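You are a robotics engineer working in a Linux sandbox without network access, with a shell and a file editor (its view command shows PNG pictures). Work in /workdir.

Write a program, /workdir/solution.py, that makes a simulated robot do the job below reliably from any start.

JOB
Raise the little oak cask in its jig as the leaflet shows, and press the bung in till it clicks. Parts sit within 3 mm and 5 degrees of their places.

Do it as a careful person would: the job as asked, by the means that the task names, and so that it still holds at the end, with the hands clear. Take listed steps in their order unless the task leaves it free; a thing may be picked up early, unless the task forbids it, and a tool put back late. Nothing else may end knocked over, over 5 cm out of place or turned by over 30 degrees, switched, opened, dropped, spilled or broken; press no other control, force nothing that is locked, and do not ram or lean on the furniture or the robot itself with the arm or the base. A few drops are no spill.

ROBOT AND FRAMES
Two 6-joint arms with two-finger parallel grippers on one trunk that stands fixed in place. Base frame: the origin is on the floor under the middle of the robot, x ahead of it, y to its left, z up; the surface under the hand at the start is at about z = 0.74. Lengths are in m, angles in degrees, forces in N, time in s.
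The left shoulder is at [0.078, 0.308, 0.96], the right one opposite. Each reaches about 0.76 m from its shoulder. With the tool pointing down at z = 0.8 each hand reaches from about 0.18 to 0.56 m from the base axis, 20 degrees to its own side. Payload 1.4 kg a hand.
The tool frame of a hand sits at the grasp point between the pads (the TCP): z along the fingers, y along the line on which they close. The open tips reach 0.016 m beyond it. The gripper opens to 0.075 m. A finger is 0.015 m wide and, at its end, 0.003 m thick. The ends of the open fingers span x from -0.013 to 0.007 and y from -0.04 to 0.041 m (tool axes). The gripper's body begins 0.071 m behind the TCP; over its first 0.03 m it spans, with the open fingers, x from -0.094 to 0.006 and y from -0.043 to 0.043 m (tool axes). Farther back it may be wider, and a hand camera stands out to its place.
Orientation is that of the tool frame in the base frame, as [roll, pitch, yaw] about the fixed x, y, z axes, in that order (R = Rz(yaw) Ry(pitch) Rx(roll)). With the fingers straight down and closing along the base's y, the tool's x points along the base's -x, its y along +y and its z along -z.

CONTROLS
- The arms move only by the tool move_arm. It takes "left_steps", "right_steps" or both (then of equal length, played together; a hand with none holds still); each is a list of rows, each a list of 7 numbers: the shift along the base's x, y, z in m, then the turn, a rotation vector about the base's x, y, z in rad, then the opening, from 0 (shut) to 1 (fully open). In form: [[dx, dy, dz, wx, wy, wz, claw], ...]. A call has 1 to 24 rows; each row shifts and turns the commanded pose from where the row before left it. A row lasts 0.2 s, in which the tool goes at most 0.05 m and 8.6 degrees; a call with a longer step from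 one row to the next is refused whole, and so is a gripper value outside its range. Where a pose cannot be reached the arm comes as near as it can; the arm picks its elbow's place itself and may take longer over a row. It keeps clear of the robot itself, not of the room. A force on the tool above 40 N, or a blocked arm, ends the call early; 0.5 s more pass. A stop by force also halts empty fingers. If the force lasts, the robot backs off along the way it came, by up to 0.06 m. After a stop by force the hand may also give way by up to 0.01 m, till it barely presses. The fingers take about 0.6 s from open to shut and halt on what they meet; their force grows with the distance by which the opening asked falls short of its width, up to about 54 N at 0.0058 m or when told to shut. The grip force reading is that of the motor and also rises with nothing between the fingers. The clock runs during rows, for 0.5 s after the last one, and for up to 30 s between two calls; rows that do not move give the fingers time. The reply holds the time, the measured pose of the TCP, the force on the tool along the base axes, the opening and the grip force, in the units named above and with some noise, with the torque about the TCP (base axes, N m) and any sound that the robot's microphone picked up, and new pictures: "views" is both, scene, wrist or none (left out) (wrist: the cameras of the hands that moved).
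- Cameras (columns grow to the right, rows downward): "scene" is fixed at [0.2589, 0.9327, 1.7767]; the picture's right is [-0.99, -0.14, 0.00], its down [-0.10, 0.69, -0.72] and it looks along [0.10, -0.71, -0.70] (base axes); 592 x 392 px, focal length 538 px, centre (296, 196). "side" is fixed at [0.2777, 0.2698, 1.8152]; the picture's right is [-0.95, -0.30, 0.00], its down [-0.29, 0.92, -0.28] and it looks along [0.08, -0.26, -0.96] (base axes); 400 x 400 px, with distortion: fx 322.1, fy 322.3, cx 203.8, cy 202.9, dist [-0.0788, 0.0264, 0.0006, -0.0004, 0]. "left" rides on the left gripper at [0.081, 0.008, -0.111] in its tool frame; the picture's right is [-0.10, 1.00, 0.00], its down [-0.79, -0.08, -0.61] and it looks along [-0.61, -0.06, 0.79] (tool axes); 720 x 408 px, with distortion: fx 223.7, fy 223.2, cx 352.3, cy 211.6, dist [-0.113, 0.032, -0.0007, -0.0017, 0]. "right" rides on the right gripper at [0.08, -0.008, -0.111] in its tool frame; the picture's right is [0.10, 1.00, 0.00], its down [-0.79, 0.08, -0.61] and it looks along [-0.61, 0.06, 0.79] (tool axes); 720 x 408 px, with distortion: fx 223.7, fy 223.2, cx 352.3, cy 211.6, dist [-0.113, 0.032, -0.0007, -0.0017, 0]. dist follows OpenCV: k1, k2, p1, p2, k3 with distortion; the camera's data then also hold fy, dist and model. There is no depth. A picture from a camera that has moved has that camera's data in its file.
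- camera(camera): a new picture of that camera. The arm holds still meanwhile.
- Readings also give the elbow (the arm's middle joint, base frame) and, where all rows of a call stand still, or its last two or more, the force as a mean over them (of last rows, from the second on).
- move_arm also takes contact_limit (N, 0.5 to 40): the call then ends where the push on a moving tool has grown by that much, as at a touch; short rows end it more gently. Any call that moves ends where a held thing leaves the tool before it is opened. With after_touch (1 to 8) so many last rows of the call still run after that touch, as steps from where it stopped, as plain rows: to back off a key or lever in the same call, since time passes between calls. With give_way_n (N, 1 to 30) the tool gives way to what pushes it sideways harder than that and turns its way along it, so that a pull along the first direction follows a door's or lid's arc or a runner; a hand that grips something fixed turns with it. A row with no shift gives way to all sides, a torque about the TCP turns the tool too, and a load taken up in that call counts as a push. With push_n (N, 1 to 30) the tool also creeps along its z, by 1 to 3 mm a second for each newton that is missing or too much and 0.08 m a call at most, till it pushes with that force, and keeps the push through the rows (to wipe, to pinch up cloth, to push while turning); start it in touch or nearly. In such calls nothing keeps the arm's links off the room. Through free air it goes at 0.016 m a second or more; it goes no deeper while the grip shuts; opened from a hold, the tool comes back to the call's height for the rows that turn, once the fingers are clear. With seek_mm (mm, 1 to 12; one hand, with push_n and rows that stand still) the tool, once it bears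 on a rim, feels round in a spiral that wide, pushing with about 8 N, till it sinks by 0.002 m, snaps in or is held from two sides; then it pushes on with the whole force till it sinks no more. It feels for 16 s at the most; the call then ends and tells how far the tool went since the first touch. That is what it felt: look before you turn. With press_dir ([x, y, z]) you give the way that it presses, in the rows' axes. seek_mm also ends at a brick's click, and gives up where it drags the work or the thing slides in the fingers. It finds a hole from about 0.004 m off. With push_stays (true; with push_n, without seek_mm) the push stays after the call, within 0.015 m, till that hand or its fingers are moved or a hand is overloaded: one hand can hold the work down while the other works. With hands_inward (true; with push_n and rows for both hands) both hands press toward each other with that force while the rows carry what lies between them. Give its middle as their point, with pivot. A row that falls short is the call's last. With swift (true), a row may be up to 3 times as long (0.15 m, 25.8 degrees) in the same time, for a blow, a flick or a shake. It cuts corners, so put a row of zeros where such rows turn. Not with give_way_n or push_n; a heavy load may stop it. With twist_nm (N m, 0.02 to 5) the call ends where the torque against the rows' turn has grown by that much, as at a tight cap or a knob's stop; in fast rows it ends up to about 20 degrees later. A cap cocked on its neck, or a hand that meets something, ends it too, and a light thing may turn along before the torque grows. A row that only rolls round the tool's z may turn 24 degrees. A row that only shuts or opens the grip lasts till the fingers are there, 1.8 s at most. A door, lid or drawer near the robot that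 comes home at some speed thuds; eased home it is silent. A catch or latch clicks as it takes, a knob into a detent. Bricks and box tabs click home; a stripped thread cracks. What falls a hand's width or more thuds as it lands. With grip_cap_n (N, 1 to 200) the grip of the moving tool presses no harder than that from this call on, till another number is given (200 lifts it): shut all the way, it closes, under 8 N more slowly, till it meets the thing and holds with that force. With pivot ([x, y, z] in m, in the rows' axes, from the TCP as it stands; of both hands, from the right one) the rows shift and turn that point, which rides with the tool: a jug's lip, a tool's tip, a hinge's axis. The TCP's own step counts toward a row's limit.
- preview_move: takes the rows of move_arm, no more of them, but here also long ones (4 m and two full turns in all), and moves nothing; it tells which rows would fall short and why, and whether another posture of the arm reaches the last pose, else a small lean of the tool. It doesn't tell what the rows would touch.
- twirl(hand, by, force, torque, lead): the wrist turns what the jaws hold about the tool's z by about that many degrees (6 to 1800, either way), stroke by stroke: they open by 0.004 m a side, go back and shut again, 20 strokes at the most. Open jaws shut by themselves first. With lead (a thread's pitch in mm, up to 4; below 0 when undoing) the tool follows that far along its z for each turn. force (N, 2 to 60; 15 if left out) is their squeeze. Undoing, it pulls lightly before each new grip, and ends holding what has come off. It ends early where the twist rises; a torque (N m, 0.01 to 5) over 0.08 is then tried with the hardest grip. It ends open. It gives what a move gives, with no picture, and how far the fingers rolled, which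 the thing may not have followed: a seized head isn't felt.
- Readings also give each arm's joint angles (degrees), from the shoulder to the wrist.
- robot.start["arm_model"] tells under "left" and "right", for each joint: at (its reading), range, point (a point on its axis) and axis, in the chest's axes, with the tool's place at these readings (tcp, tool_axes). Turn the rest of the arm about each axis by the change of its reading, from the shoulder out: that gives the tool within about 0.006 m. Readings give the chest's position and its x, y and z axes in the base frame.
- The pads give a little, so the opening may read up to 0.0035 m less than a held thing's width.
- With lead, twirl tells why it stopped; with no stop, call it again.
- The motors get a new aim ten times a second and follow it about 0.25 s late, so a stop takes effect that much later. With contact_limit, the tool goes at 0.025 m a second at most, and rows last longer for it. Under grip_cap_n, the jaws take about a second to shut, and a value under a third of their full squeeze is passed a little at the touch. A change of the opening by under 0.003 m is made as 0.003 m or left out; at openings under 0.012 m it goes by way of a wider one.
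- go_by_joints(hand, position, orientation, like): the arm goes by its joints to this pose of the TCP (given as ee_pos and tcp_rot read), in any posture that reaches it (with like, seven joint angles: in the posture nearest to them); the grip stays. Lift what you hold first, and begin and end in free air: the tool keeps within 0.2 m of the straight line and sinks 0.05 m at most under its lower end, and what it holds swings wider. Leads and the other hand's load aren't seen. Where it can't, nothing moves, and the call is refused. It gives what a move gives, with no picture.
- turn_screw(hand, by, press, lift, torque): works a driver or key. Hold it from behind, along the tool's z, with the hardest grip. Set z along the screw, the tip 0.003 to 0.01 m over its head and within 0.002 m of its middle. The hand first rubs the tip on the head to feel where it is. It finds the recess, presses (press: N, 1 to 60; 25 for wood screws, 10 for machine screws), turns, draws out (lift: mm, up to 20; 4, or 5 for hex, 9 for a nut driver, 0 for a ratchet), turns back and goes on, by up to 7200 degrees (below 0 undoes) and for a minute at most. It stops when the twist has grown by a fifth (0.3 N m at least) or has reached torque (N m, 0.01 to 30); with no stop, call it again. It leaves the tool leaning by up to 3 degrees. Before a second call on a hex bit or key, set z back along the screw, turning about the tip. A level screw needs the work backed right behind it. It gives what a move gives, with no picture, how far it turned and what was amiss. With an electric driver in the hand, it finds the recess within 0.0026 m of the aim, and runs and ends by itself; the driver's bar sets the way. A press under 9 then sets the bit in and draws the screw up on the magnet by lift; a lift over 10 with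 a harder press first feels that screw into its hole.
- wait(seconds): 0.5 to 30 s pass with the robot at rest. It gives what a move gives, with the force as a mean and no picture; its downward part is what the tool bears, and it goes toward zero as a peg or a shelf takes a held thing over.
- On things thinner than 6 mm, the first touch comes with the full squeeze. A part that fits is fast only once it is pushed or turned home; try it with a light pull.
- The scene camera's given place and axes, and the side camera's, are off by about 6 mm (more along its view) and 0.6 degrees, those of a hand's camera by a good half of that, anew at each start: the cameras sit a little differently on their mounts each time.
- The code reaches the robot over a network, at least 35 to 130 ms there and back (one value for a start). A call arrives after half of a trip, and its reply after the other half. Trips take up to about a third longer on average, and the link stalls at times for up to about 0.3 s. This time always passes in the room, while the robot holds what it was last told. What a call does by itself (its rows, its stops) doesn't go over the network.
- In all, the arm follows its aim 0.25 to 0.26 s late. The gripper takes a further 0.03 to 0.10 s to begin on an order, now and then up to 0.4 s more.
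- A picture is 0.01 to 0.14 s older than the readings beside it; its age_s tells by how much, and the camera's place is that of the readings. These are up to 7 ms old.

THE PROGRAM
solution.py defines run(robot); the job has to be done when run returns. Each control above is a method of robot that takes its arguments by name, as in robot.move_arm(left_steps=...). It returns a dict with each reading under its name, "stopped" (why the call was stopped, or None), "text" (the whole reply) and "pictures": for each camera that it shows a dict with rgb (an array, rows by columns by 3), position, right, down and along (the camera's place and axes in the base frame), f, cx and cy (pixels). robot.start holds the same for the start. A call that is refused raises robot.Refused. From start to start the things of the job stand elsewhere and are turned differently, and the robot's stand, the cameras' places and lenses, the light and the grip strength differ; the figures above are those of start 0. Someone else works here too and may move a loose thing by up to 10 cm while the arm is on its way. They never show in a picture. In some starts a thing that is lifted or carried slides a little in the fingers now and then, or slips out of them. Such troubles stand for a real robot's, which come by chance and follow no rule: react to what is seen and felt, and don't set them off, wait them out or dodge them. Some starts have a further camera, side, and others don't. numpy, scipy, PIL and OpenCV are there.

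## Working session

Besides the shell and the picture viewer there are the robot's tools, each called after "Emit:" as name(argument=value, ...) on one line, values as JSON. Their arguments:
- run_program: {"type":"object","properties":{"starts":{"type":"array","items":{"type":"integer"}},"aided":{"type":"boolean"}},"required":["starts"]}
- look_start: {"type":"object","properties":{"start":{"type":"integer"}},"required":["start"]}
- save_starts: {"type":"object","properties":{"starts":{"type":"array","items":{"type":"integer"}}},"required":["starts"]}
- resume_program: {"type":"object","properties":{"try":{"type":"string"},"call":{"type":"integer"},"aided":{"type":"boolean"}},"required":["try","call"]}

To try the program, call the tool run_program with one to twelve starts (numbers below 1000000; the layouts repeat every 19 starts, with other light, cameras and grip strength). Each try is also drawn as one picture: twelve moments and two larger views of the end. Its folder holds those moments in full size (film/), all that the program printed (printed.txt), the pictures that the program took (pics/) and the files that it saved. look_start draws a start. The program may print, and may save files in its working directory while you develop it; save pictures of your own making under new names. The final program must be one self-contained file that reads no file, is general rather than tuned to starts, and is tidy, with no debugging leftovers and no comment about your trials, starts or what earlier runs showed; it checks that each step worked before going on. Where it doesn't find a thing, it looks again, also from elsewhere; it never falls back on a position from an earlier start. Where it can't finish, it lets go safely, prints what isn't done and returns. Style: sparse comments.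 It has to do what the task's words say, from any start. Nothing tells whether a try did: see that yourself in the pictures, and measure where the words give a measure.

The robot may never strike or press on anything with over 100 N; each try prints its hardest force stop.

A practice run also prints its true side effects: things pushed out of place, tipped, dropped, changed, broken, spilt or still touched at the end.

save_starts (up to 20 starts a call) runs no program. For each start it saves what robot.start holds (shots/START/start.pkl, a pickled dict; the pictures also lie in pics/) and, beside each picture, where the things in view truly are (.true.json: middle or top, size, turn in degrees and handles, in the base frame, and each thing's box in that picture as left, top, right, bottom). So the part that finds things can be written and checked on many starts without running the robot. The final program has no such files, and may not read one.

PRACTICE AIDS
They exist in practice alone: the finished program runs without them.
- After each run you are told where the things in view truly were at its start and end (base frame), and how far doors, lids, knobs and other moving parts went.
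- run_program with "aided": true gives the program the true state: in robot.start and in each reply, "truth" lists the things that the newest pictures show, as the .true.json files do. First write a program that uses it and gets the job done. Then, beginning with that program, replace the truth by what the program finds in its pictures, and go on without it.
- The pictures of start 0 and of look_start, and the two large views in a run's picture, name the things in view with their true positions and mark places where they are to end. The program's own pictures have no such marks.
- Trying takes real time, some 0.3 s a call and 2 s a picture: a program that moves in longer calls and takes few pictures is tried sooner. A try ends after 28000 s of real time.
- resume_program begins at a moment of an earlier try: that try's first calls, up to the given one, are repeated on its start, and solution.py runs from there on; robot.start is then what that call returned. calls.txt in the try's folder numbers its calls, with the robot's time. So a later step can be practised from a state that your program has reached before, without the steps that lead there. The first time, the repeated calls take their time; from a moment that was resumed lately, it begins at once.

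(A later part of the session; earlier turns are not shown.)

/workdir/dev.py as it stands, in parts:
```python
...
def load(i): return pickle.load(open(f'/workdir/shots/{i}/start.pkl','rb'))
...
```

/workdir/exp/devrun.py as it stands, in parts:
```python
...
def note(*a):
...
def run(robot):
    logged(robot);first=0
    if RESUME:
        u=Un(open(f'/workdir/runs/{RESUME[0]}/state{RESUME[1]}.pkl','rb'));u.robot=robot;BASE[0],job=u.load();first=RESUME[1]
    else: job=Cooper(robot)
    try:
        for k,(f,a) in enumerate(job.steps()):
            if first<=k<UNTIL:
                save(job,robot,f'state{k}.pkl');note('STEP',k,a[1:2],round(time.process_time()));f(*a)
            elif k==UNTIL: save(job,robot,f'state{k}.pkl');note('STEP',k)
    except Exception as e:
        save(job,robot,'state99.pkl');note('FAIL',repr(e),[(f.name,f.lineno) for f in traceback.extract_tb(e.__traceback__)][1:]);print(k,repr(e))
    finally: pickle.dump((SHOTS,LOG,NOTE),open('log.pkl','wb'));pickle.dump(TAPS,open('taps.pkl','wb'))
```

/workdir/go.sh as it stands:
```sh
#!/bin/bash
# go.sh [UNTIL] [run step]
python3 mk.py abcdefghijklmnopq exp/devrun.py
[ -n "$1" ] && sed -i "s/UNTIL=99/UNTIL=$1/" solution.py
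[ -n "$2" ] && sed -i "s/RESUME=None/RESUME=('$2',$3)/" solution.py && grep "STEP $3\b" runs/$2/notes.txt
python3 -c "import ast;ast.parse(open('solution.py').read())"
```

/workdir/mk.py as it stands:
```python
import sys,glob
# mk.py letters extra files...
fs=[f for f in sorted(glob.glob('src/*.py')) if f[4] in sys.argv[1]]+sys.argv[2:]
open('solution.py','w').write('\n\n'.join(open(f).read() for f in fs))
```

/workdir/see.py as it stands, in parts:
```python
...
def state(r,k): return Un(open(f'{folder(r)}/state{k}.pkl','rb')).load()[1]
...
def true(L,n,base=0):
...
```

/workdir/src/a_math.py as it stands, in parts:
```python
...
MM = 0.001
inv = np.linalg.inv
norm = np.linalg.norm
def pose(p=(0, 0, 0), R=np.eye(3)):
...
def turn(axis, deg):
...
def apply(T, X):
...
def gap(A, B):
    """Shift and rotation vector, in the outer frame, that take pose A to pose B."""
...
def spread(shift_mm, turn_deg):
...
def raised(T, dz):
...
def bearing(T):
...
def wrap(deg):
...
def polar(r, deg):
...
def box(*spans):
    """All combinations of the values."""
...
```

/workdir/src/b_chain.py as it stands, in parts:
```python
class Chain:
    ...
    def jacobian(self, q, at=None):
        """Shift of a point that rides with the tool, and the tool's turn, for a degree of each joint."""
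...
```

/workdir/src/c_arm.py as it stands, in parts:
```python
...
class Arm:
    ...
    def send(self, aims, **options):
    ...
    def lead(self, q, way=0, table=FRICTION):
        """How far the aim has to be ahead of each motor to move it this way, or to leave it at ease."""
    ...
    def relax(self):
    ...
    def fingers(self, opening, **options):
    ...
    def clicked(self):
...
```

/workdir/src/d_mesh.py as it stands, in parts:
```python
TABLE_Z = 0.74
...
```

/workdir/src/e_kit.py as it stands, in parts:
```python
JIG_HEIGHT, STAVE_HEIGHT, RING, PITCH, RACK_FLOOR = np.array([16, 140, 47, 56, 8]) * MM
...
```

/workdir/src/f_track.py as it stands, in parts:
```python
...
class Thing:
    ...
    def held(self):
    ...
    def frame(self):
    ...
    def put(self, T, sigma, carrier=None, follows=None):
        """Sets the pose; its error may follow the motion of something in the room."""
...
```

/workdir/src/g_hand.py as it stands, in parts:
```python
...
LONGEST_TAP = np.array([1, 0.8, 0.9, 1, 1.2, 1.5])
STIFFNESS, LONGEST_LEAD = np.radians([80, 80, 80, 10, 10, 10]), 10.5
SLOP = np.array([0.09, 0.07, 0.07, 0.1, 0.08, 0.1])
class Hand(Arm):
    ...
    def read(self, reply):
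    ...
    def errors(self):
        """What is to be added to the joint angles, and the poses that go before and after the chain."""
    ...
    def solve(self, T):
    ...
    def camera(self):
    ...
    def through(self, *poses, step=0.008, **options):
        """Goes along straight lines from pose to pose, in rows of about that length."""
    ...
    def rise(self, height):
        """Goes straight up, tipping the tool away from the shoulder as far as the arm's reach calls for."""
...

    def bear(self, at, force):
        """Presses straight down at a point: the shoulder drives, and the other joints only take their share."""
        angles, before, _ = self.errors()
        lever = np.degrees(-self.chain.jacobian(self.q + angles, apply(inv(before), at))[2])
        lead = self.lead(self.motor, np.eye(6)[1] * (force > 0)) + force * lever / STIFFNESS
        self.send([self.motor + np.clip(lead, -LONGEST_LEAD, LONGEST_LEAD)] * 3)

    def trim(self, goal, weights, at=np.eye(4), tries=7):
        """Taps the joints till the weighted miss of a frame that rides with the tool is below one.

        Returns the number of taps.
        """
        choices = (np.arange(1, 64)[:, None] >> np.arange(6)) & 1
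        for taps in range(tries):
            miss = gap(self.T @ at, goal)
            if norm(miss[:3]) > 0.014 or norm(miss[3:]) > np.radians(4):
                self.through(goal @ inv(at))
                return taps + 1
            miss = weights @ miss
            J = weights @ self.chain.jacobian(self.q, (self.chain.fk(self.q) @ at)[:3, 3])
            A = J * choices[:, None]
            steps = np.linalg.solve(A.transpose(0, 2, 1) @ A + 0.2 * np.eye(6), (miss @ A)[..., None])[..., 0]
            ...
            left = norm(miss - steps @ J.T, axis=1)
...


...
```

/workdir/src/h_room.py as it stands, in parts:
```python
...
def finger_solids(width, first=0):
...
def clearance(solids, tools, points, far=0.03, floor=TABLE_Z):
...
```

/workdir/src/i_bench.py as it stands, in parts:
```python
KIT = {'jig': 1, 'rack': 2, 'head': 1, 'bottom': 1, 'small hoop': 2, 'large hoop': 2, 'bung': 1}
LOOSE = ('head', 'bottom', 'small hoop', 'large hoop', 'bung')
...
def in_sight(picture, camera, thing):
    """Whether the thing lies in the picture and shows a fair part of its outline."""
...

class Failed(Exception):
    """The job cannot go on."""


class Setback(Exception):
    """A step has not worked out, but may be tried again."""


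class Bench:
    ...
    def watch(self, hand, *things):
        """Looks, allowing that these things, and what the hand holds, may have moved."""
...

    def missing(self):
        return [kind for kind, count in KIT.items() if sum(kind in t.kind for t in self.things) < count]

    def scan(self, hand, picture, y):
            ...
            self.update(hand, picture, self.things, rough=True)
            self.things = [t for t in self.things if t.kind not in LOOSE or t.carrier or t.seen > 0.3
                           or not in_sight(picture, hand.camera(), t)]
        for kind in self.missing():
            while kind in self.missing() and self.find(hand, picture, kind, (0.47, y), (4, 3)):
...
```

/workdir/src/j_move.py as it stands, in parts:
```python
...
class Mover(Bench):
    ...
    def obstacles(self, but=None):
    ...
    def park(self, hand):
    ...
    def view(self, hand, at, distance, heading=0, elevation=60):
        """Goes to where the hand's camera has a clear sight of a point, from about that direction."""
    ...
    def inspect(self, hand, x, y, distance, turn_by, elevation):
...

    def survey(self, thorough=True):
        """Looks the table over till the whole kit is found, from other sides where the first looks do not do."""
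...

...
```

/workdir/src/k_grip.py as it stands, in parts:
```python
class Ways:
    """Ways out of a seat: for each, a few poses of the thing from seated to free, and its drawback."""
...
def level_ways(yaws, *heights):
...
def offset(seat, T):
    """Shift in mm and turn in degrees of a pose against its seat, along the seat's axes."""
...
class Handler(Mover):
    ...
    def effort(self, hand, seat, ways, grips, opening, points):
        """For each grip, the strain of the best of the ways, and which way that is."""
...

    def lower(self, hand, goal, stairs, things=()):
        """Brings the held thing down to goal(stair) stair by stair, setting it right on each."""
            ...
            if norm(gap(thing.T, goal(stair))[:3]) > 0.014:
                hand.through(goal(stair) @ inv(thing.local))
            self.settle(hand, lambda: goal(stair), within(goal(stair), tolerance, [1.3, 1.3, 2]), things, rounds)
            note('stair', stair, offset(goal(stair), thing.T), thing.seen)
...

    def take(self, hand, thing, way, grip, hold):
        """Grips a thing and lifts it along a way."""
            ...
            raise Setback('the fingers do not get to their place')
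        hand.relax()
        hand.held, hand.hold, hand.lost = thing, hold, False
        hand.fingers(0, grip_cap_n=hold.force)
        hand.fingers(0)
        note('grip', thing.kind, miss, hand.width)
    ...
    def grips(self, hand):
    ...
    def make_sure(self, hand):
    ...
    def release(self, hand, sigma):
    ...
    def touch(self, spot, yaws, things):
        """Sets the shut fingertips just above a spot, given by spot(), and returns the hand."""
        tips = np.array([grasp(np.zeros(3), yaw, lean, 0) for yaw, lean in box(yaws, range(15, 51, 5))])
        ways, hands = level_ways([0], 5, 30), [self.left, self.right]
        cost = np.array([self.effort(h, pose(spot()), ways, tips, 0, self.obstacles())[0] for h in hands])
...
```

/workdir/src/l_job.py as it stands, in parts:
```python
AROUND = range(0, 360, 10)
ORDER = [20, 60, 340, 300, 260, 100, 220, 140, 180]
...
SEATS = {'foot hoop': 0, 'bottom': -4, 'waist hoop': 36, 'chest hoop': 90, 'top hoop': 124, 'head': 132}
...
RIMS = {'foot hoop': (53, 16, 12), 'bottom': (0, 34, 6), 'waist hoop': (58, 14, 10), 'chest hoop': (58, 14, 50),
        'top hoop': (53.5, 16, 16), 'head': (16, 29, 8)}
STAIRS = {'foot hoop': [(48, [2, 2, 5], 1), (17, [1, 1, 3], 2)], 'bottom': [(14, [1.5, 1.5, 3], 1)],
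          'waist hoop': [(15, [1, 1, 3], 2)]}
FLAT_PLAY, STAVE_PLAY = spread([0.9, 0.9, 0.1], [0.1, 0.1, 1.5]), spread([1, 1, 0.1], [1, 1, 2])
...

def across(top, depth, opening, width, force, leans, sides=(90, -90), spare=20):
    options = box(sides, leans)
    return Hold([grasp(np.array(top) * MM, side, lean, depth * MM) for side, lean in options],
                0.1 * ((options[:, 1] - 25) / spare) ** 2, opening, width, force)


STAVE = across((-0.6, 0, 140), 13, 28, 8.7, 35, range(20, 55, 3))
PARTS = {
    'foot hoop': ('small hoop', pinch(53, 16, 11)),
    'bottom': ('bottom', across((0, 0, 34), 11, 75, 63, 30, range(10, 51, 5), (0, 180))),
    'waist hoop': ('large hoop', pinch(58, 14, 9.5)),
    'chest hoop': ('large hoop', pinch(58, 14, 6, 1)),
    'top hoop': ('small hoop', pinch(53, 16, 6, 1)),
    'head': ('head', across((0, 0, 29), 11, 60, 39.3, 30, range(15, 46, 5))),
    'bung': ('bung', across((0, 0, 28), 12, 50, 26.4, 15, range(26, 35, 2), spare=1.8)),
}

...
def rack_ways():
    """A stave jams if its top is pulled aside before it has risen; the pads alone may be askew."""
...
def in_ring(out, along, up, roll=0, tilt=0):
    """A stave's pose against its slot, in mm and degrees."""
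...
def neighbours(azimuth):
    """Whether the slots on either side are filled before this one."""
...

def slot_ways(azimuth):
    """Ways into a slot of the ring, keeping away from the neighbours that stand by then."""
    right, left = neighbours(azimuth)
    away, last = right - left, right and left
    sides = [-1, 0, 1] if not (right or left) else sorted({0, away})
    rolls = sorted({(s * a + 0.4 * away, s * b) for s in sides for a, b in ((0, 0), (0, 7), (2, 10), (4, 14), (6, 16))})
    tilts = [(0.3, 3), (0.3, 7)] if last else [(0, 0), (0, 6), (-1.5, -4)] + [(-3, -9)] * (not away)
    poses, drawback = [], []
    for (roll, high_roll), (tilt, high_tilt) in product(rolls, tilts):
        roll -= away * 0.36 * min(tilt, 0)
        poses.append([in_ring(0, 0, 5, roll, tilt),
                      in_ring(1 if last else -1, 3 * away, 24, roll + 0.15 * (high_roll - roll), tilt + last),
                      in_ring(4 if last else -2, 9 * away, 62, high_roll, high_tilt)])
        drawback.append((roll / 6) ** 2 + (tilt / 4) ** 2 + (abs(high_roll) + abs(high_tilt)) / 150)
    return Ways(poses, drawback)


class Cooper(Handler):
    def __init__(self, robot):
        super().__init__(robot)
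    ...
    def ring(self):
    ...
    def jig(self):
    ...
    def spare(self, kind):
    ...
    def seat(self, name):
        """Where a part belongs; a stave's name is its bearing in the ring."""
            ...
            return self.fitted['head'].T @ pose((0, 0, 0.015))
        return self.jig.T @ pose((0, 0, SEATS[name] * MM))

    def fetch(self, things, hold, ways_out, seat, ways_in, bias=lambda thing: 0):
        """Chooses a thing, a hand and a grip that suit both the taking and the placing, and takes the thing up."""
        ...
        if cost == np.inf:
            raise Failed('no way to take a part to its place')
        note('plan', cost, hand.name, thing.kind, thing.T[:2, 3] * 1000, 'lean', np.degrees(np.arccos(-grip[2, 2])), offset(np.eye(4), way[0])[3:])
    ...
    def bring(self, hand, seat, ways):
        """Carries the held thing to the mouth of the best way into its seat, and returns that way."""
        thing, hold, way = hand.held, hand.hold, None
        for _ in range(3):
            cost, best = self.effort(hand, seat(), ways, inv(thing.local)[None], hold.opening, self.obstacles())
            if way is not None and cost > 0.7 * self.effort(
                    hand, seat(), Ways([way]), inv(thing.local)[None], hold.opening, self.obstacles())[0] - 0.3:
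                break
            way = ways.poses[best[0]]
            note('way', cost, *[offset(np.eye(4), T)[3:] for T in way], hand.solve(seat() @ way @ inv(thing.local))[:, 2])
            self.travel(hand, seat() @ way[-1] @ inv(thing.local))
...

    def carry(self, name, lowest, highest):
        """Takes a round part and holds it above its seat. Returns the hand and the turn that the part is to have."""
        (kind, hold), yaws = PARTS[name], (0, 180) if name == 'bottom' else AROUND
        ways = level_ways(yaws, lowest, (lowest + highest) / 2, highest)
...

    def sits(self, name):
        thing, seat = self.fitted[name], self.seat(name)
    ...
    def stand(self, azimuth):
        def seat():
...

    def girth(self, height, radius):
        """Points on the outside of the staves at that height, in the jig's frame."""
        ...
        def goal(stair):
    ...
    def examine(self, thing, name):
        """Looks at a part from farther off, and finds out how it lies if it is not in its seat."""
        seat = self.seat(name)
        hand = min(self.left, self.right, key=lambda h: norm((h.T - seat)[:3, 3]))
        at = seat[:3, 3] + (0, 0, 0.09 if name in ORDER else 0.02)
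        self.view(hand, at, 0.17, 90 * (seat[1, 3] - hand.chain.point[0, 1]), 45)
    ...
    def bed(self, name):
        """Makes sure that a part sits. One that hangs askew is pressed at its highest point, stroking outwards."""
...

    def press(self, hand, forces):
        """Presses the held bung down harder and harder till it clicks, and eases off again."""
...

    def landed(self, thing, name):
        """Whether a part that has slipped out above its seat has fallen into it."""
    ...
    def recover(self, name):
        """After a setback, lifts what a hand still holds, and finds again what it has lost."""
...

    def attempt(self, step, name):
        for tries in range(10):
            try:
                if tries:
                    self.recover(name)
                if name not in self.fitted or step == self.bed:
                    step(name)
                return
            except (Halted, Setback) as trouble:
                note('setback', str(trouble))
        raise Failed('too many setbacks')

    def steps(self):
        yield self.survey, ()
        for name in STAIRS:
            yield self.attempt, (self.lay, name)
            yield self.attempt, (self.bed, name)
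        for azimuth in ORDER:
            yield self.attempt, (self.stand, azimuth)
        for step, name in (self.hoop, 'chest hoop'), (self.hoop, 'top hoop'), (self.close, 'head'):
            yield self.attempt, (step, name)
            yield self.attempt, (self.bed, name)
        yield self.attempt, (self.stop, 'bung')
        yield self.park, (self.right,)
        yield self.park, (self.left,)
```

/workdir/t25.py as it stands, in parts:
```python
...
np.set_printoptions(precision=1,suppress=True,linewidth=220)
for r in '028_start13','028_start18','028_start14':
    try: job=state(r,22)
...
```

```bash
cd /workdir; for f in runs/02[0-9]*/notes.txt; do awk -v f=$f '$2=="plan"{k=$5" "$6} $2=="setback"{ $1="";$2=""; print k, "|", $0}' $f; done | sed 's/\[[ 0-9.]*//' | sort | uniq -c | sort -rn | cut -c1-160; grep -h FAIL runs/02*/notes.txt | cut -c1-150
```

```text
     26 bung |   stopped in row 3 (right hand): the arm was blocked (hand on something outside); the commanded pose is now the measured one
     17 stave |   the stave does not go into the groove
     10 stave |   a pose was out of reach
      7 bung |   it is not in the fingers as it should be
      7 bung |   a pose was out of reach
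      6 stave |   it is jammed, or barely in the fingers
      6 bung |   stopped in row 4 (right hand): the arm was blocked (hand on something outside); the commanded pose is now the measured one
      5 large hoop |   the grip has missed
      5 bung |   the fingers do not get to their place
      5 bung |   the bung has not clicked
      5 bung |   stopped in row 3 (right hand): the arm was blocked; the commanded pose is now the measured one
      3 stave |   the fingers do not get to their place
      3 head |   it has been moved
      3 bottom |   it has been moved
      2 stave |   stopped in row 7 (right hand): the held thing left the tool; the commanded pose is now the measured one
      2 stave |   stopped in row 7 (left hand): the held thing left the tool; the commanded pose is now the measured one
      2 stave |   stopped in row 6 (left hand): the held thing left the tool; the commanded pose is now the measured one
      2 stave |   it is not in the fingers as it should be
      2 large hoop |   it has been moved
      2 head |   stopped in row 7 (right hand): the held thing left the tool; the commanded pose is now the measured one
      2 bung |   stopped in row 3 (right hand): the force on the tool passed its limit at 40 N (the readings are from after the stop); the commanded pose is now
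      2 bottom |   stopped in row 8 (right hand): the held thing left the tool; the commanded pose is now the measured one
      1 stave |   stopped in row 8 (right hand): the held thing left the tool; the commanded pose is now the measured one
      1 stave |   stopped in row 11 (left hand): the held thing left the tool; the commanded pose is now the measured one
      1 small hoop |   stopped in row 7 (right hand): the held thing left the tool; the commanded pose is now the measured one
      1 small hoop |   stopped in row 3 (right hand): the held thing left the tool; the commanded pose is now the measured one
      1 small hoop |   stopped in row 3 (left hand): the force on the tool passed its limit at 40 N (the readings are from after the stop); the commanded pose i
      1 small hoop |   it is jammed, or barely in the fingers
      1 small hoop |   it has been moved
      1 small hoop |   a pose was out of reach
      1 large hoop |   stopped in row 9 (right hand): the held thing left the tool; the commanded pose is now the measured one
      1 large hoop |   stopped in row 8 (right hand): the held thing left the tool; the commanded pose is now the measured one
      1 large hoop |   stopped in row 7 (right hand): the held thing left the tool; the commanded pose is now the measured one
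      1 large hoop |   stopped in row 7 (left hand): the held thing left the tool; the commanded pose is now the measured one
      1 large hoop |   stopped in row 5 (right hand): the held thing left the tool; the commanded pose is now the measured one
      1 large hoop |   it is jammed, or barely in the fingers
      1 bung |   stopped in row 4 (right hand): the force on the tool passed its limit at 40 N (the readings are from after the stop); the commanded pose is now
      1 bung |   stopped in row 1 (right hand): the arm was blocked (hand on something outside); the commanded pose is now the measured one
      1 bung |   it is jammed, or barely in the fingers
      1 bottom |   stopped in row 6 (right hand): the held thing left the tool; the commanded pose is now the measured one
64 FAIL Failed('the foot hoop does not lie in its place') [('attempt', 1439), ('lay', 1390)]
178 FAIL Failed('too many setbacks') [('attempt', 1443)]
184 FAIL Failed('too many setbacks') [('attempt', 1443)]
191 FAIL Failed('no way to take a part to its place') [('attempt', 1439), ('stand', 1419), ('fetch', 1354)]
813 FAIL Failed('too many setbacks') [('attempt', 1646)]
721 FAIL Failed('no way to take a part to its place') [('attempt', 1642), ('hoop', 1549), ('carry', 1459), ('fetch', 1435)]
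195 FAIL Halted('a pose was out of reach') [('attempt', 1645), ('recover', 1324), ('through', 830)]
601 FAIL Failed('too many setbacks') [('attempt', 1646)]
277 FAIL TypeError("unsupported operand type(s) for +: 'float' and 'NoneType'") [('attempt', 1642), ('stand', 1513), ('fetch', 1431)]
824 FAIL Failed('too many setbacks') [('attempt', 1646)]
197 FAIL Failed('too many setbacks') [('attempt', 1695)]
203 FAIL Failed('too many setbacks') [('attempt', 1695)]
205 FAIL Failed('too many setbacks') [('attempt', 1695)]
212 FAIL Failed('too many setbacks') [('attempt', 1695)]
110 FAIL Failed('too many setbacks') [('attempt', 1695)]
283 FAIL Failed('too many setbacks') [('attempt', 1695)]
216 FAIL Failed('too many setbacks') [('attempt', 1695)]
115 FAIL Setback('the bung has not clicked') [('drive', 1699)]
116 FAIL Setback('the bung has not clicked') [('drive', 1699)]
59 FAIL Halted('stopped in row 1 (right hand): the held thing left the tool; the commanded pose is now the measured one') [('stop', 1677), ('carry', 1
871 FAIL Failed('could not find: small hoop') [('attempt', 1679), ('recover', 1358), ('seek', 1206), ('survey', 1191)]
392 FAIL Failed('too many setbacks') [('attempt', 1685)]
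971 FAIL Failed('too many setbacks') [('attempt', 1685)]
533 FAIL Failed('a stave does not stand in its place') [('attempt', 1681), ('stand', 1563)]
787 FAIL Failed('no way to take a part to its place') [('attempt', 1681), ('stop', 1654), ('carry', 1498), ('fetch', 1474)]
955 FAIL Failed('could not find: bung') [('attempt', 1681), ('stop', 1654), ('carry', 1498), ('fetch', 1477), ('take', 1283), ('seek', 1206), ('survey
878 FAIL Failed('no way to take a part to its place') [('attempt', 1681), ('stop', 1654), ('carry', 1498), ('fetch', 1474)]
483 FAIL Failed('too many setbacks') [('attempt', 1685)]
67 FAIL Failed('no way to take a part to its place') [('attempt', 1739), ('stop', 1687), ('carry', 1515), ('fetch', 1491)]
55 FAIL Failed('could not find: large hoop, bung') [('survey', 1208)]
998 FAIL Failed('too many setbacks') [('attempt', 1743)]
969 FAIL Failed('too many setbacks') [('attempt', 1743)]
```

```bash
cd /workdir; export OMP_NUM_THREADS=1; cat > t30.py <<'E'
import json,glob,numpy as np,os
for d in sorted(glob.glob('shots/*'),key=lambda s:int(s.split('/')[1])):
    T={}
    for f in glob.glob(d+'/**/*.true.json',recursive=True):
        t=json.load(open(f));t=t['things'] if isinstance(t,dict) else t
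        for x in t:
            if 'stave' not in x['name']: T[(x['name'],tuple(np.round(x['centre'],2)))]=x['centre']
    print(d,*['%s(%.0f,%.0f)'%(k[0].replace('cask ','').replace(' hoop','')[:6],v[0]*1000,v[1]*1000) for k,v in sorted(T.items())])
E
python3 t30.py
```

```text
shots/0 bung(482,-475) bottom(376,26) head(413,-118) large(415,-259) large(423,306) small(384,156) small(386,-436)
shots/1 bung(509,-461) bottom(419,17) head(377,-110) large(391,283) large(409,-262) small(401,142) small(412,-411)
shots/2 bung(487,-412) bottom(378,25) head(399,-112) large(384,313) large(413,-252) small(378,-415) small(390,142)
shots/3 bung(591,-471) bottom(402,30) head(401,-101) large(382,-250) large(421,335) small(382,-393) small(410,145)
shots/4 bung(631,-431) bottom(399,22) head(376,-107) large(402,294) large(413,-262) small(392,148) small(423,-421)
shots/5 bung(481,-413) bottom(393,21) head(369,-108) large(381,295) large(408,-242) small(376,-389) small(415,140)
shots/6 bung(507,-443) bottom(399,25) head(380,-107) large(416,-256) large(418,288) small(396,-433) small(418,153)
shots/7 bung(523,-454) bottom(437,60) head(424,-120) large(373,-261) large(395,323) small(385,-417) small(416,178)
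shots/8 bung(521,-479) bottom(436,21) head(396,-101) large(394,-239) large(395,339) small(404,-379) small(398,167)
shots/9 bung(490,-464) bottom(373,20) head(424,-121) large(403,316) large(410,-257) small(378,-440) small(423,141)
shots/10 bung(521,-416) bottom(418,31) head(377,-104) large(378,-252) large(406,324) small(386,148) small(402,-388)
shots/11 bung(563,-369) bottom(429,14) head(391,-110) large(397,298) large(410,-251) small(369,142) small(409,-425)
shots/12 bung(595,-442) bottom(409,15) head(383,-122) large(385,292) large(395,-259) small(383,-414) small(426,154)
shots/13 bung(541,-464) bottom(424,36) head(378,-108) large(388,315) large(406,-252) small(393,171) small(411,-451)
shots/14 bung(516,-446) bottom(383,19) head(386,-94) large(387,342) large(395,-261) small(390,143) small(417,-431)
shots/15 bung(534,-457) bottom(433,12) head(409,-113) large(398,-250) large(401,293) small(368,131) small(406,-427)
shots/16 bung(502,-473) bottom(419,18) head(414,-105) large(401,306) large(415,-249) small(386,-400) small(407,151)
shots/17 bung(554,-337) bottom(373,30) head(423,-107) large(380,-252) large(405,315) small(404,-429) small(415,154)
shots/18 bung(551,-473) bottom(431,5) head(378,-119) large(399,323) large(407,-263) small(399,152) small(406,-418)
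```

```bash
cd /workdir; python3 - <<'E'
import re
def sub(f,a,b):
    s=open('src/'+f).read();assert s.count(a)==1,(f,a,s.count(a));open('src/'+f,'w').write(s.replace(a,b))
# --- pressing
sub('g_hand.py',"STIFFNESS, LONGEST_LEAD = np.radians([80, 80, 80, 10, 10, 10]), 10.5","STIFFNESS, LONGEST_LEAD, WRIST_LEAD = np.radians([80, 80, 80, 10, 10, 10]), 10.5, 8.5")
s=open('src/g_hand.py').read();i=s.index('    def bear(');j=s.index('    def trim(')
open('src/g_hand.py','w').write(s[:i]+'''    def bear(self, posture, at, force):
        """Presses down at a point: the shoulder drives, and the other joints keep their posture and take their share.

        What is too much for the wrist is taken off it by pushing a little ahead as well.
        """
        angles, before, _ = self.errors()
        leads = np.degrees(self.chain.jacobian(self.q + angles, apply(inv(before), at))[:3]) / STIFFNESS
        share, ahead = -force * leads[2], (at - self.chain.point[0])[:2] @ leads[:2]
        share -= ahead / ahead[3] * max(share[3] - WRIST_LEAD, 0)
        shoulder = np.eye(6)[1]
        aim = np.where(shoulder, self.motor, posture) + self.lead(self.motor, shoulder * (force > 0)) + share
        self.send([np.clip(aim, self.motor - LONGEST_LEAD, self.motor + LONGEST_LEAD)] * 3)

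'''+s[j:])
# --- survey
sub('i_bench.py','''    def missing(self):
        return [kind for kind, count in KIT.items() if sum(kind in t.kind for t in self.things) < count]
''','''    def missing(self, kinds=KIT):
        return [kind for kind in kinds if sum(kind in t.kind for t in self.things) < KIT[kind]]
''')
sub('i_bench.py','''            self.things = [t for t in self.things if t.kind not in LOOSE or t.carrier or t.seen > 0.3
                           or not in_sight(picture, hand.camera(), t)]
''','''            self.things = [t for t in self.things if t.kind not in LOOSE or t.carrier or not gone(picture, hand.camera(), t)]
''')
sub('i_bench.py','''class Failed(Exception):''','''def gone(picture, camera, thing):
    """Whether a thing is not there though the camera looks well down on its place."""
    sight = (camera - thing.T)[:3, 3]
    return thing.seen < 0.3 and sight[2] > 0.7 * norm(sight) and in_sight(picture, camera, thing)


class Failed(Exception):''')
s=open('src/j_move.py').read();i=s.index('    def survey(')
open('src/j_move.py','w').write(s[:i]+'''    def survey(self, kinds, thorough=False):
        """Looks the table over till these kinds are all found, from other sides where the first looks do not do."""
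        for hand in self.left, self.right:
            self.park(hand)
        for turn_by, elevation, x in (0, 62, 0.45), (20, 72, 0.5), (-20, 60, 0.4), (0, 80, 0.58):
            for hand, places in (self.right, (-0.06, -0.26, -0.44)), (self.left, (0.02, 0.18, 0.33)):
                for y in places:
                    if thorough or self.missing(kinds):
                        self.inspect(hand, x, y, 0.42, turn_by, elevation)
                self.park(hand)
            thorough = False
        if self.missing(kinds):
            raise Failed('could not find: ' + ', '.join(self.missing(kinds)))

    def seek(self, hand, thing):
        """Finds a thing again that is no longer where it was."""
        if thing.kind == 'stave':
            self.view(hand, thing.T[:3, 3] + (0, 0, 0.06), 0.3, 0, 50)
            self.watch(hand, thing)
            if thing.seen < 0.6:
                raise Failed('a stave has got away')
            return
        self.things.remove(thing)
        for turn_by, elevation in (0, 68), (25, 60), (-25, 75):
            if self.missing([thing.kind]):
                self.inspect(hand, *thing.T[:2, 3], 0.36, turn_by, elevation)
''')
# --- handler
sub('k_grip.py','''    def lower(self, hand, goal, stairs, things=()):''','''    def convey(self, hand, T):
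        """Moves the held thing straight to a pose."""
        hand.through(T @ inv(hand.held.local))
        if norm(gap(hand.held.T, T)[:3]) > 0.013:
            raise Setback('something is in the way')

    def lower(self, hand, goal, stairs, things=()):''')
sub('k_grip.py',"                hand.through(goal(stair) @ inv(thing.local))\n","                self.convey(hand, goal(stair))\n")
sub('k_grip.py','''        hand.relax()
        hand.fingers(hand.hold.opening)
        hand.held = None
''','''        for _ in range(3):
            with suppress(Halted):
                hand.relax()
                hand.fingers(hand.hold.opening)
                break
        hand.held = None
''')
sub('k_grip.py',"box(yaws, range(15, 51, 5))])","box(yaws, range(15, 66, 5))])")
sub('k_grip.py',"ways, hands = level_ways([0], 5, 30), [self.left, self.right]","ways, hands = level_ways([0], 5, 30), [h for h in (self.left, self.right) if not h.held]")
# --- job
f='l_job.py'
sub(f,"across((0, 0, 28), 12, 50, 26.4, 15, range(26, 35, 2), spare=1.8)),\n}","across((0, 0, 28), 12, 44, 26.4, 15, range(32, 39, 2), best=33, spare=1.5)),\n}\nEASY_HOLDS = {'bung': across((0, 0, 28), 10, 36, 26.4, 15, range(5, 51, 5))}")
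sub(f,"sides=(90, -90), spare=20):","sides=(90, -90), best=25, spare=20):")
sub(f,"0.1 * ((options[:, 1] - 25) / spare) ** 2","0.1 * ((options[:, 1] - best) / spare) ** 2")
s=open('src/'+f).read();i=s.index('def slot_ways(');j=s.index('class Cooper(')
open('src/'+f,'w').write(s[:i]+'''def slot_ways(azimuth):
    """Ways into a slot of the ring, keeping away from the neighbours that stand by then."""
    right, left = neighbours(azimuth)
    if right and left:
        return Ways([[in_ring(out, 0, up, 0, tilt) for out, up, tilt in
                      ((0, 5, 0.3), (1, 24, 1.3), (3, 58, 4), (13, 84, high_tilt))] for high_tilt in (6, 10)], [0, 0.03])
    away = right - left
    sides = sorted({0, away}) if away else [-1, 0, 1]
    rolls = sorted({(s * a + 0.4 * away, s * b) for s in sides for a, b in ((0, 0), (0, 7), (2, 10), (4, 14), (6, 16))})
    poses, drawback = [], []
    for (roll, high_roll), (tilt, high_tilt) in product(rolls, [(0, 0), (0, 6), (-1.5, -4)] + [(-3, -9)] * (not away)):
        roll -= away * 0.36 * tilt
        poses.append([in_ring(0, 0, 5, roll, tilt), in_ring(-1, 3 * away, 24, roll + 0.15 * (high_roll - roll), tilt),
                      in_ring(-2, 9 * away, 62, high_roll, high_tilt)])
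        drawback.append((roll / 6) ** 2 + (tilt / 4) ** 2 + (abs(high_roll) + abs(high_tilt)) / 150)
    return Ways(poses, drawback)


'''+s[j:])
sub(f,"            raise Failed('no way to take a part to its place')","            raise Awkward('no way to take a part to its place')")
sub('i_bench.py','''class Setback(Exception):''','''class Awkward(Failed):
    """No grip suits both the place where a part lies and the one where it is to go."""


class Setback(Exception):''')
s=open('src/'+f).read();i=s.index('    def carry(');j=s.index('    def sits(')
open('src/'+f,'w').write(s[:i]+'''    def set_down(self, hand, ways):
        """Sets the held thing down by the best of some ways, which are given in the room's frame."""
        thing, way = hand.held, self.bring(hand, lambda: np.eye(4), ways)
        self.lower(hand, lambda T: T, [(T, 2, 2) for T in way[::-1]])
        self.release(hand, spread(2, 2))
        hand.rise(0.04)
        thing.put(raised(way[0], -0.002), spread([3, 3, 1], [1, 1, 4]))
        self.watch(hand, thing)

    def shift(self, thing, hold, yaws):
        """Moves a thing to a free place on the table, where it is easier to take."""
        spots = box([0.39, 0.43], np.arange(-0.42, 0.33, 0.06), [TABLE_Z])
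        room = cdist(spots[:, :2], self.obstacles(thing)[:, :2]).min(1) - norm(thing.mesh.dots[:, :2], axis=1).max()
        spots = spots[room > min(0.03, room.max() - 0.005)]
        spots = spots[np.argsort(norm(spots - thing.T[:3, 3], axis=1))[:5]]
        ways = Ways([pose(spot) @ way for spot in spots for way in level_ways(yaws, 2, 20, 45).poses])
        self.set_down(self.fetch([thing], hold, level_ways(yaws, 0, 18, 45), np.eye(4), ways), ways)

    def carry(self, name, lowest, highest):
        """Takes a round part and holds it above its seat. Returns the hand and the turn that the part is to have."""
        (kind, hold), yaws = PARTS[name], (-1.5, 178.5) if name == 'bottom' else AROUND
        ways = level_ways(yaws, lowest, (lowest + highest) / 2, highest)
        if not (self.spare(kind) or self.left.held or self.right.held):
            self.survey([kind])
        try:
            hand = self.fetch(self.spare(kind), hold, level_ways(np.subtract(yaws, yaws[0]), 0, 18, 45), self.seat(name), ways,
                              lambda thing: name in ('foot hoop', 'waist hoop') and thing.T[1, 3] < 0)
        except Awkward:
            self.shift(self.spare(kind)[0], EASY_HOLDS.get(kind, hold), yaws)
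            raise Setback('it had to be moved first')
        return hand, pose(R=self.bring(hand, lambda: self.seat(name), ways)[0, :3, :3])

    def let_go(self, hand, name, seat, play, rise, things=()):
        """Lets the held part fall into its seat and looks at it there."""
        thing = self.fitted[name] = hand.held
        self.release(hand, play)
        thing.seat(seat, play, self.jig)
        hand.rise(rise)
        self.watch(hand, thing, *things)
        note('let go', thing.kind, thing.seen, thing.shown, offset(seat, thing.T))

    def lay(self, name):
        """Lays a hoop or the bottom in the jig."""
        stairs = STAIRS[name] + [(3, [0.6, 0.6, 2.5], 2)]
        hand, yaw = self.carry(name, 2, stairs[0][0] + 20)
        self.lower(hand, lambda up: self.seat(name) @ raised(yaw, up * MM), stairs)
        self.let_go(hand, name, self.seat(name) @ yaw, FLAT_PLAY, 0.035 + stairs[0][0] * MM / 2)

'''+s[j:])
E
grep -n "def stand" -A32 src/l_job.py | head -5; python3 -c "
from see import *
job=state('028_start18',0);print(job.right.chain.range)"
```

```text
204:    def stand(self, azimuth):
205-        def seat():
206-            return self.seat(azimuth)
207-
208-        def groove():
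[[-148.  173.]
 [ -88.  118.]
 [   2.  175.]
 [ -88.   88.]
 [   2.  178.]
 [-118.  118.]]
```

```bash
cd /workdir; python3 - <<'E'
def sub(f,a,b):
    s=open('src/'+f).read();assert s.count(a)==1,(f,a,s.count(a));open('src/'+f,'w').write(s.replace(a,b))
def swap(f,a,b,new):
    s=open('src/'+f).read();i=s.index(a);j=s.index(b,i) if b else len(s);open('src/'+f,'w').write(s[:i]+new+s[j:])
f='l_job.py'
sub('j_move.py',"                self.inspect(hand, *thing.T[:2, 3], 0.36, turn_by, elevation)\n","                self.inspect(hand, *thing.T[:2, 3], 0.36, turn_by, elevation)\n        if self.missing([thing.kind]):\n            self.survey([thing.kind])\n")
sub(f,"(-1.5, 178.5) if name","(0, 180) if name")
sub(f,"level_ways(np.subtract(yaws, yaws[0]), 0, 18, 45)","level_ways(yaws, 0, 18, 45)")
sub(f,"        return self.jig.T @ pose((0, 0, SEATS[name] * MM))\n","        # The bottom is laid turned a little against the way in which the staves' feet drag it round.\n        return self.jig.T @ pose((0, 0, SEATS[name] * MM), turn('z', -1.5 * (name == 'bottom')))\n")
swap(f,'    def stand(','    def girth(','''    def stand(self, azimuth):
        """Takes a stave from a rack and stands it in the groove between the foot hoop and the bottom."""
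        def seat():
            return self.seat(azimuth)

        def groove():
            hoop, bottom = (offset(seat(), t.T)[0] + RING / MM for t in floor)
            along = -0.3 - wrap(azimuth) / 200
            if len(beside) == 2:
                along = np.clip(np.mean([offset(self.seat(a), self.ring[a].T @ pose((0, 0, 0.05)))[1] for a in beside]), -2, 2)
            return seat() @ in_ring(min((hoop + bottom) / 2 + 0.2, hoop + 0.5), along, 0)

        floor = [self.fitted[name] for name in ('foot hoop', 'bottom')]
        beside = [a for a in self.ring if abs(wrap(a - azimuth)) == 40]
        near = floor + [self.fitted[name] for name in ['waist hoop'] + beside]
        ways, away = slot_ways(azimuth), -np.diff(np.array(neighbours(azimuth), int))[0]
        for neighbour in beside:
            self.plumb(neighbour)
        prospects = {} if self.left.held or self.right.held else self.prospects(azimuth)
        hand = self.fetch(self.spare('stave'), STAVE, rack_ways(), seat(), ways, prospects.get)
        thing = hand.held
        way = self.bring(hand, seat, ways)
        for T in way[:1:-1] if len(beside) == 2 else []:
            self.lower(hand, lambda _: groove() @ T, [(0, [2, 1.2, 4], 2)], near)
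        self.convey(hand, groove() @ way[1])
        sidestep = away * np.clip(0.8 + 0.5 * away * wrap(2 * offset(self.jig.T, floor[1].T @ pose(R=turn('z', 90)))[5] + 180) / 2, 0.4, 2.5)
        for stair in (21, [0.7, 1, 2.5], 3), (13, [1, 1.3, 2.5], 1), (6, [1.2, 1, 3], 1):
            self.lower(hand, lambda up: groove() @ in_ring(0, sidestep * (up > 10), up - 5) @ way[0], [stair], near)
            if any(self.slumps(a) for a in beside):
                raise Setback('a neighbour has been pushed in')
        note('floor', offset(seat(), groove())[:2], *[offset(self.jig.T, t.T)[:3] for t in floor], sidestep)
        miss = offset(seat(), thing.T)
        if miss[2] > 13 or norm(miss[:2]) > 5:
            raise Setback('the stave does not go into the groove')
        self.let_go(hand, azimuth, groove(), STAVE_PLAY, 0.022, near)

    def slumps(self, azimuth):
        return self.ring[azimuth].seen > 0.5 and offset(self.seat(azimuth), self.ring[azimuth].T)[4] < -4

    def plumb(self, azimuth, least_seen=0):
        """Makes sure that a stave stands. One that leans into the cask is drawn back, one that hangs high pressed down."""
        stave = self.ring[azimuth]
        for tries in range(4):
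            if not tries and stave.seen >= least_seen and not self.slumps(azimuth) and abs(offset(self.seat(azimuth), stave.T)[2]) < 2.5:
                return
            self.examine(stave, azimuth)
            miss = offset(self.seat(azimuth), stave.T)
            if stave.seen < 0.4:
                break
            if self.slumps(azimuth):
                hand = self.touch(lambda: apply(stave.T, (-0.018, 0, 0.126)), range(-90, 91, 15), [stave])
                free = clearance(finger_solids(0), hand.T, apply(stave.T, stave.mesh.dots))[0]
                hand.through(pose(polar(free - 0.13 * np.radians(miss[4]) + 0.002, azimuth)) @ hand.T, step=0.004)
            elif miss[2] > 2.5:
                hand = self.touch(lambda: apply(stave.T, (0, 0, STAVE_HEIGHT)), range(-90, 91, 15), [stave])
                hand.through(raised(hand.T, -0.012 - miss[2] * MM))
            else:
                stave.seat(stave.T, STAVE_PLAY, self.jig)
                return
            hand.rise(0.04)
        raise Failed('a stave does not stand in its place')

''')
swap(f,'    def press(','    def landed(','''    def press(self, hand, posture, forces):
        """Presses the held bung down harder and harder till it clicks, and eases off again."""
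        with suppress(Halted):
            for force in forces:
                if not hand.clicked():
                    hand.bear(posture, apply(hand.held.T, (0, 0, 0.022)), force)
                    note('press', force, hand.reply[hand.name + '_ft_force'], hand.T[:3, 3] * 1000, hand.motor, hand.heard)
        with suppress(Halted):
            hand.bear(posture, apply(hand.held.T, (0, 0, 0.022)), 0)

    def stop(self, name):
        """Feels the bung into its hole and presses it home, holding it upright all the while."""
        def above(up):
            return self.seat(name) @ yaw @ pose((across_mm * MM, along_mm * MM, up * MM))

        def height():
            if hand.clicked():
                return 0
            self.watch(hand, head)
            self.make_sure(hand)
            note('bung', offset(above(0), bung.T), bung.seen, head.seen, offset(self.seat('head'), head.T)[:3])
            return offset(above(0), bung.T)[2]

        head = self.fitted['head']
        hand, yaw = self.carry(name, 6, 32)
        bung, hand.heard = hand.held, ''
        for across_mm, along_mm in (0, 0), (0, 1.8), (0, -1.8), (1.8, 0), (-1.8, 0), (0, 3.5), (0, -3.5):
            self.lower(hand, above, [(22, [2, 2, 3], 1), (16, [1, 1, 2], 2)], [head])
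            posture = hand.motor
            self.press(hand, posture, (2, 4, 6, 8))
            for grip in (35, 45, 54) if height() < 10 else ():
                hand.fingers(0, grip_cap_n=grip)
                self.press(hand, posture, range(6, 27, 2))
                up = height()
                if up < 1:
                    self.let_go(hand, name, self.seat(name) @ yaw, FLAT_PLAY, 0.03, [head])
                    return
                hand.through(above(up) @ inv(bung.local))
                posture = hand.motor
            hand.fingers(0, grip_cap_n=hand.hold.force)
            hand.through(above(22) @ inv(bung.local))
        raise Setback('the bung does not go in')

''')
sub(f,'''        hand = min(self.left, self.right, key=lambda h: norm((h.T - seat)[:3, 3]))
''','''        hand = min(self.left, self.right, key=lambda h: norm((h.T - seat)[:3, 3]) + bool(h.held))
        if norm((hand.mate.T - seat)[:2, 3]) < 0.2:
            self.park(hand.mate)
''')
swap(f,'    def attempt(',None,'''    def attempt(self, step, name):
        for tries in range(10):
            try:
                if tries:
                    self.recover(name)
                if name not in self.fitted or step == self.confirm:
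                    step(name)
                return
            except (Halted, Setback) as trouble:
                note('setback', str(trouble))
        raise Failed('too many setbacks')

    def confirm(self, name):
        if name in ORDER:
            self.plumb(name, 0.6)
        else:
            self.bed(name)

    def fit(self, step, name):
        self.attempt(step, name)
        self.attempt(self.confirm, name)

    def withdraw(self):
        """Puts back whatever is still held, and takes the hands clear."""
        for hand in self.left, self.right:
            with suppress(Failed, Halted, Setback):
                if hand.held and self.grips(hand):
                    self.set_down(hand, Ways([[raised(hand.held.home, up * MM) for up in (2, 25, 55)]]))
            if hand.held:
                self.release(hand, spread(5, 5))
            with suppress(Halted):
                if hand.T[2, 3] < 0.96:
                    hand.rise(0.03)
            with suppress(Halted):
                self.park(hand)

    def steps(self):
        yield self.survey, ([kind for kind in KIT if kind != 'bung'], True)
        for name in STAIRS:
            yield self.fit, (self.lay, name)
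        for azimuth in ORDER:
            yield self.fit, (self.stand, azimuth)
        for step, name in (self.hoop, 'chest hoop'), (self.hoop, 'top hoop'), (self.close, 'head'), (self.stop, 'bung'):
            yield self.fit, (step, name)
''')
sub(f,"'head': (16, 29, 8)}","'head': (16, 29, 8), 'bung': (0, 28, 6)}")
sub('../exp/devrun.py',"    finally: pickle","    finally:\n        if UNTIL==99: job.withdraw()\n        pickle")
E
grep -n "sidestep = " src/l_job.py
```

```text
230:        sidestep = away * np.clip(0.8 + 0.5 * away * wrap(2 * offset(self.jig.T, floor[1].T @ pose(R=turn('z', 90)))[5] + 180) / 2, 0.4, 2.5)
```

```bash
cd /workdir; python3 - <<'E'
def sub(f,a,b):
    s=open('src/'+f).read();assert s.count(a)==1,(f,a,s.count(a));open('src/'+f,'w').write(s.replace(a,b))
f='l_job.py'
sub(f,"        sidestep = away * np.clip(0.8 + 0.5 * away * wrap(2 * offset(self.jig.T, floor[1].T @ pose(R=turn('z', 90)))[5] + 180) / 2, 0.4, 2.5)\n",
"        spin = wrap(2 * bearing(inv(self.jig.T) @ floor[1].T)) / 2\n        sidestep = away * np.clip(0.8 + 0.5 * away * spin, 0.4, 2.5)\n")
sub(f,"""                hand.fingers(0, grip_cap_n=grip)
""","""                with suppress(Halted):
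                    hand.fingers(0, grip_cap_n=grip)
""")
sub(f,"""            if hand.held:
                return hand
""","""            if hand.held:
                self.park(hand.mate)
                return hand
""")
E
cat > t31.py <<'E'
from see import *
import time
np.set_printoptions(precision=2,suppress=True,linewidth=220)
note=print
for r in '028_start13','028_start18','028_start11':
    job=state(r,15);h=job.left;w=slot_ways(180)
    c,b=job.effort(h,job.seat(180),w,STAVE.grips,.028,job.obstacles());print(r,c,b);g=STAVE.grips[c.argmin()];print(h.solve(job.seat(180)@w.poses[b[c.argmin()]]@g))
    job=state(r,22);h=job.right;hold=PARTS['bung'][1];bung=job.spare('bung')[0]
    ways=level_ways(AROUND,6,19,32);pl=job.effort(h,job.seat('bung'),ways,hold.grips,hold.opening,job.obstacles())[0]+hold.drawback;print('placing',pl)
    for p in (554,-337),(563,-369),(631,-431),(482,-475),(487,-412),(548,-300):
        bung.put(pose((p[0]*MM+job.jig.T[0,3]-.5415,p[1]*MM+job.jig.T[1,3]+.05,.74)),np.zeros(6))
        for ho in hold,EASY_HOLDS['bung']:
            c,b=job.effort(h,bung.T,level_ways(AROUND,0,18,45),ho.grips,ho.opening,job.obstacles(bung));print(p,c[:len(c)//2],b[:len(c)//2]*10)
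E
OMP_NUM_THREADS=1 python3 t31.py
```

```text
028_start13 [ inf  inf  inf  inf 0.59 0.23 0.08 0.04 0.04 0.04 0.05 0.05  inf  inf  inf  inf  inf  inf  inf  inf  inf  inf  inf  inf] [0 0 0 0 0 0 0 0 0 0 0 0 0 0 0 0 0 0 0 0 0 0 0 0]
[[ 32.25  49.84  54.26  48.82  56.14 -48.05]
 [ 32.6   47.82  53.66  50.52  56.77 -47.94]
 [ 33.56  43.19  54.45  51.98  58.52 -47.69]
 [ 34.88  38.03  57.65  51.91  60.14 -46.96]]
placing [0.17 0.06 0.4  1.11 0.17 0.06 0.4  1.11]
(554, -337) [inf inf inf inf] [0 0 0 0]
(554, -337) [0.68 0.03 0.   0.   0.14 0.65  inf  inf  inf  inf] [290 260 270 270 270 270   0   0   0   0]
(563, -369) [0.   0.   0.02 0.12] [270 270 270 270]
(563, -369) [0.3  0.25 0.   0.   0.   0.   0.   0.22 1.25  inf] [  0 260 260 260 260 270 270 270 180   0]
(631, -431) [0. 0. 0. 0.] [260 260 270 270]
(631, -431) [ inf  inf  inf  inf  inf 0.04 0.   0.   0.   0.  ] [  0   0   0   0   0 260 260 270 270 270]
(482, -475) [0. 0. 0. 0.] [250 250 250 250]
(482, -475) [0. 0. 0. 0. 0. 0. 0. 0. 0. 0.] [250 250 250 250 250 250 250 250 250 250]
(487, -412) [0.02 0.02 0.02 0.02] [300 290 290 290]
(487, -412) [0.02 0.03 0.03 0.02 0.02 0.02 0.03 0.02 0.02 0.03] [190 320 320 310 300 300 300 290 290 290]
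(548, -300) [inf inf inf inf] [0 0 0 0]
(548, -300) [0.35 0.09 0.39 1.04  inf  inf  inf  inf  inf  inf] [270 270 270  10   0   0   0   0   0   0]
028_start18 [ inf  inf  inf  inf 0.5  0.19 0.06 0.04 0.04 0.04 0.05 0.05  inf  inf  inf  inf  inf  inf  inf  inf  inf  inf  inf  inf] [0 0 0 0 0 0 0 0 0 0 0 0 0 0 0 0 0 0 0 0 0 0 0 0]
[[ 32.24  49.16  55.41  48.09  55.45 -46.84]
 [ 32.59  47.17  54.75  49.83  56.08 -46.73]
 [ 33.54  42.59  55.39  51.36  57.82 -46.47]
 [ 34.86  37.48  58.48  51.35  59.43 -45.74]]
placing [0.05 0.04 0.4  1.11 0.05 0.04 0.4  1.11]
(554, -337) [inf inf inf inf] [0 0 0 0]
(554, -337) [0.1  0.   0.   0.   0.07 0.51  inf  inf  inf  inf] [280 270 270 270 270 270   0   0   0   0]
(563, -369) [0.   0.   0.   0.06] [270 270 270 270]
(563, -369) [0.06 0.01 0.   0.   0.   0.   0.   0.14 1.04  inf] [  0 260 270 270 270 270 270 270 270   0]
(631, -431) [0. 0. 0. 0.] [260 260 270 270]
(631, -431) [ inf  inf  inf  inf 0.16 0.   0.   0.   0.   0.  ] [  0   0   0   0 260 260 260 270 270 270]
(482, -475) [0. 0. 0. 0.] [250 250 250 250]
(482, -475) [0. 0. 0. 0. 0. 0. 0. 0. 0. 0.] [250 250 250 250 250 250 250 250 250 250]
(487, -412) [0.02 0.02 0.02 0.01] [300 300 290 290]
(487, -412) [0.03 0.02 0.03 0.02 0.02 0.02 0.02 0.02 0.02 0.04] [190 320 320 310 310 300 300 290 290 300]
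(548, -300) [inf inf inf inf] [0 0 0 0]
(548, -300) [0.02 0.04 0.27 0.82 0.99 1.05  inf  inf  inf  inf] [270 270 270 270   0 180   0   0   0   0]
028_start11 [ inf  inf  inf  inf  inf 0.55 0.21 0.07 0.04 0.04 0.15 0.78  inf  inf  inf  inf  inf  inf  inf  inf  inf  inf  inf  inf] [0 0 0 0 0 0 0 0 0 0 0 0 0 0 0 0 0 0 0 0 0 0 0 0]
[[ 31.47  50.45  54.82  48.1   54.48 -49.39]
 [ 31.81  48.38  54.34  49.74  55.1  -49.3 ]
 [ 32.74  43.66  55.34  51.07  56.8  -49.13]
 [ 34.01  38.4   58.78  50.86  58.39 -48.47]]
placing [0.17 0.06 0.4  1.11 0.17 0.06 0.4  1.11]
(554, -337) [0.47 0.76  inf  inf] [270 270   0   0]
(554, -337) [1.29 0.1  0.   0.   0.   0.12 0.73  inf  inf  inf] [310 260 270 270 270 270 270   0   0   0]
(563, -369) [0. 0. 0. 0.] [260 270 270 270]
(563, -369) [0.52 0.54 0.01 0.   0.   0.   0.   0.   0.46 1.41] [ 10 250 260 260 260 260 270 270 270 180]
(631, -431) [0.02 0.   0.   0.  ] [260 260 270 270]
(631, -431) [ inf  inf  inf  inf  inf 0.14 0.   0.   0.   0.  ] [  0   0   0   0   0 260 260 270 270 270]
(482, -475) [0. 0. 0. 0.] [250 250 250 250]
(482, -475) [0. 0. 0. 0. 0. 0. 0. 0. 0. 0.] [250 250 250 250 250 250 250 250 250 250]
(487, -412) [0.02 0.03 0.03 0.03] [300 300 300 300]
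(487, -412) [0.02 0.02 0.03 0.03 0.03 0.03 0.03 0.03 0.04 0.04] [190 320 320 320 310 310 300 300 300 300]
(548, -300) [inf inf inf inf] [0 0 0 0]
(548, -300) [0.63 0.01 0.03 0.31 0.92  inf  inf  inf  inf  inf] [260 270 270 270 270   0   0   0   0   0]
```

```bash
cd /workdir; ./go.sh
```

```text
(no output)
```

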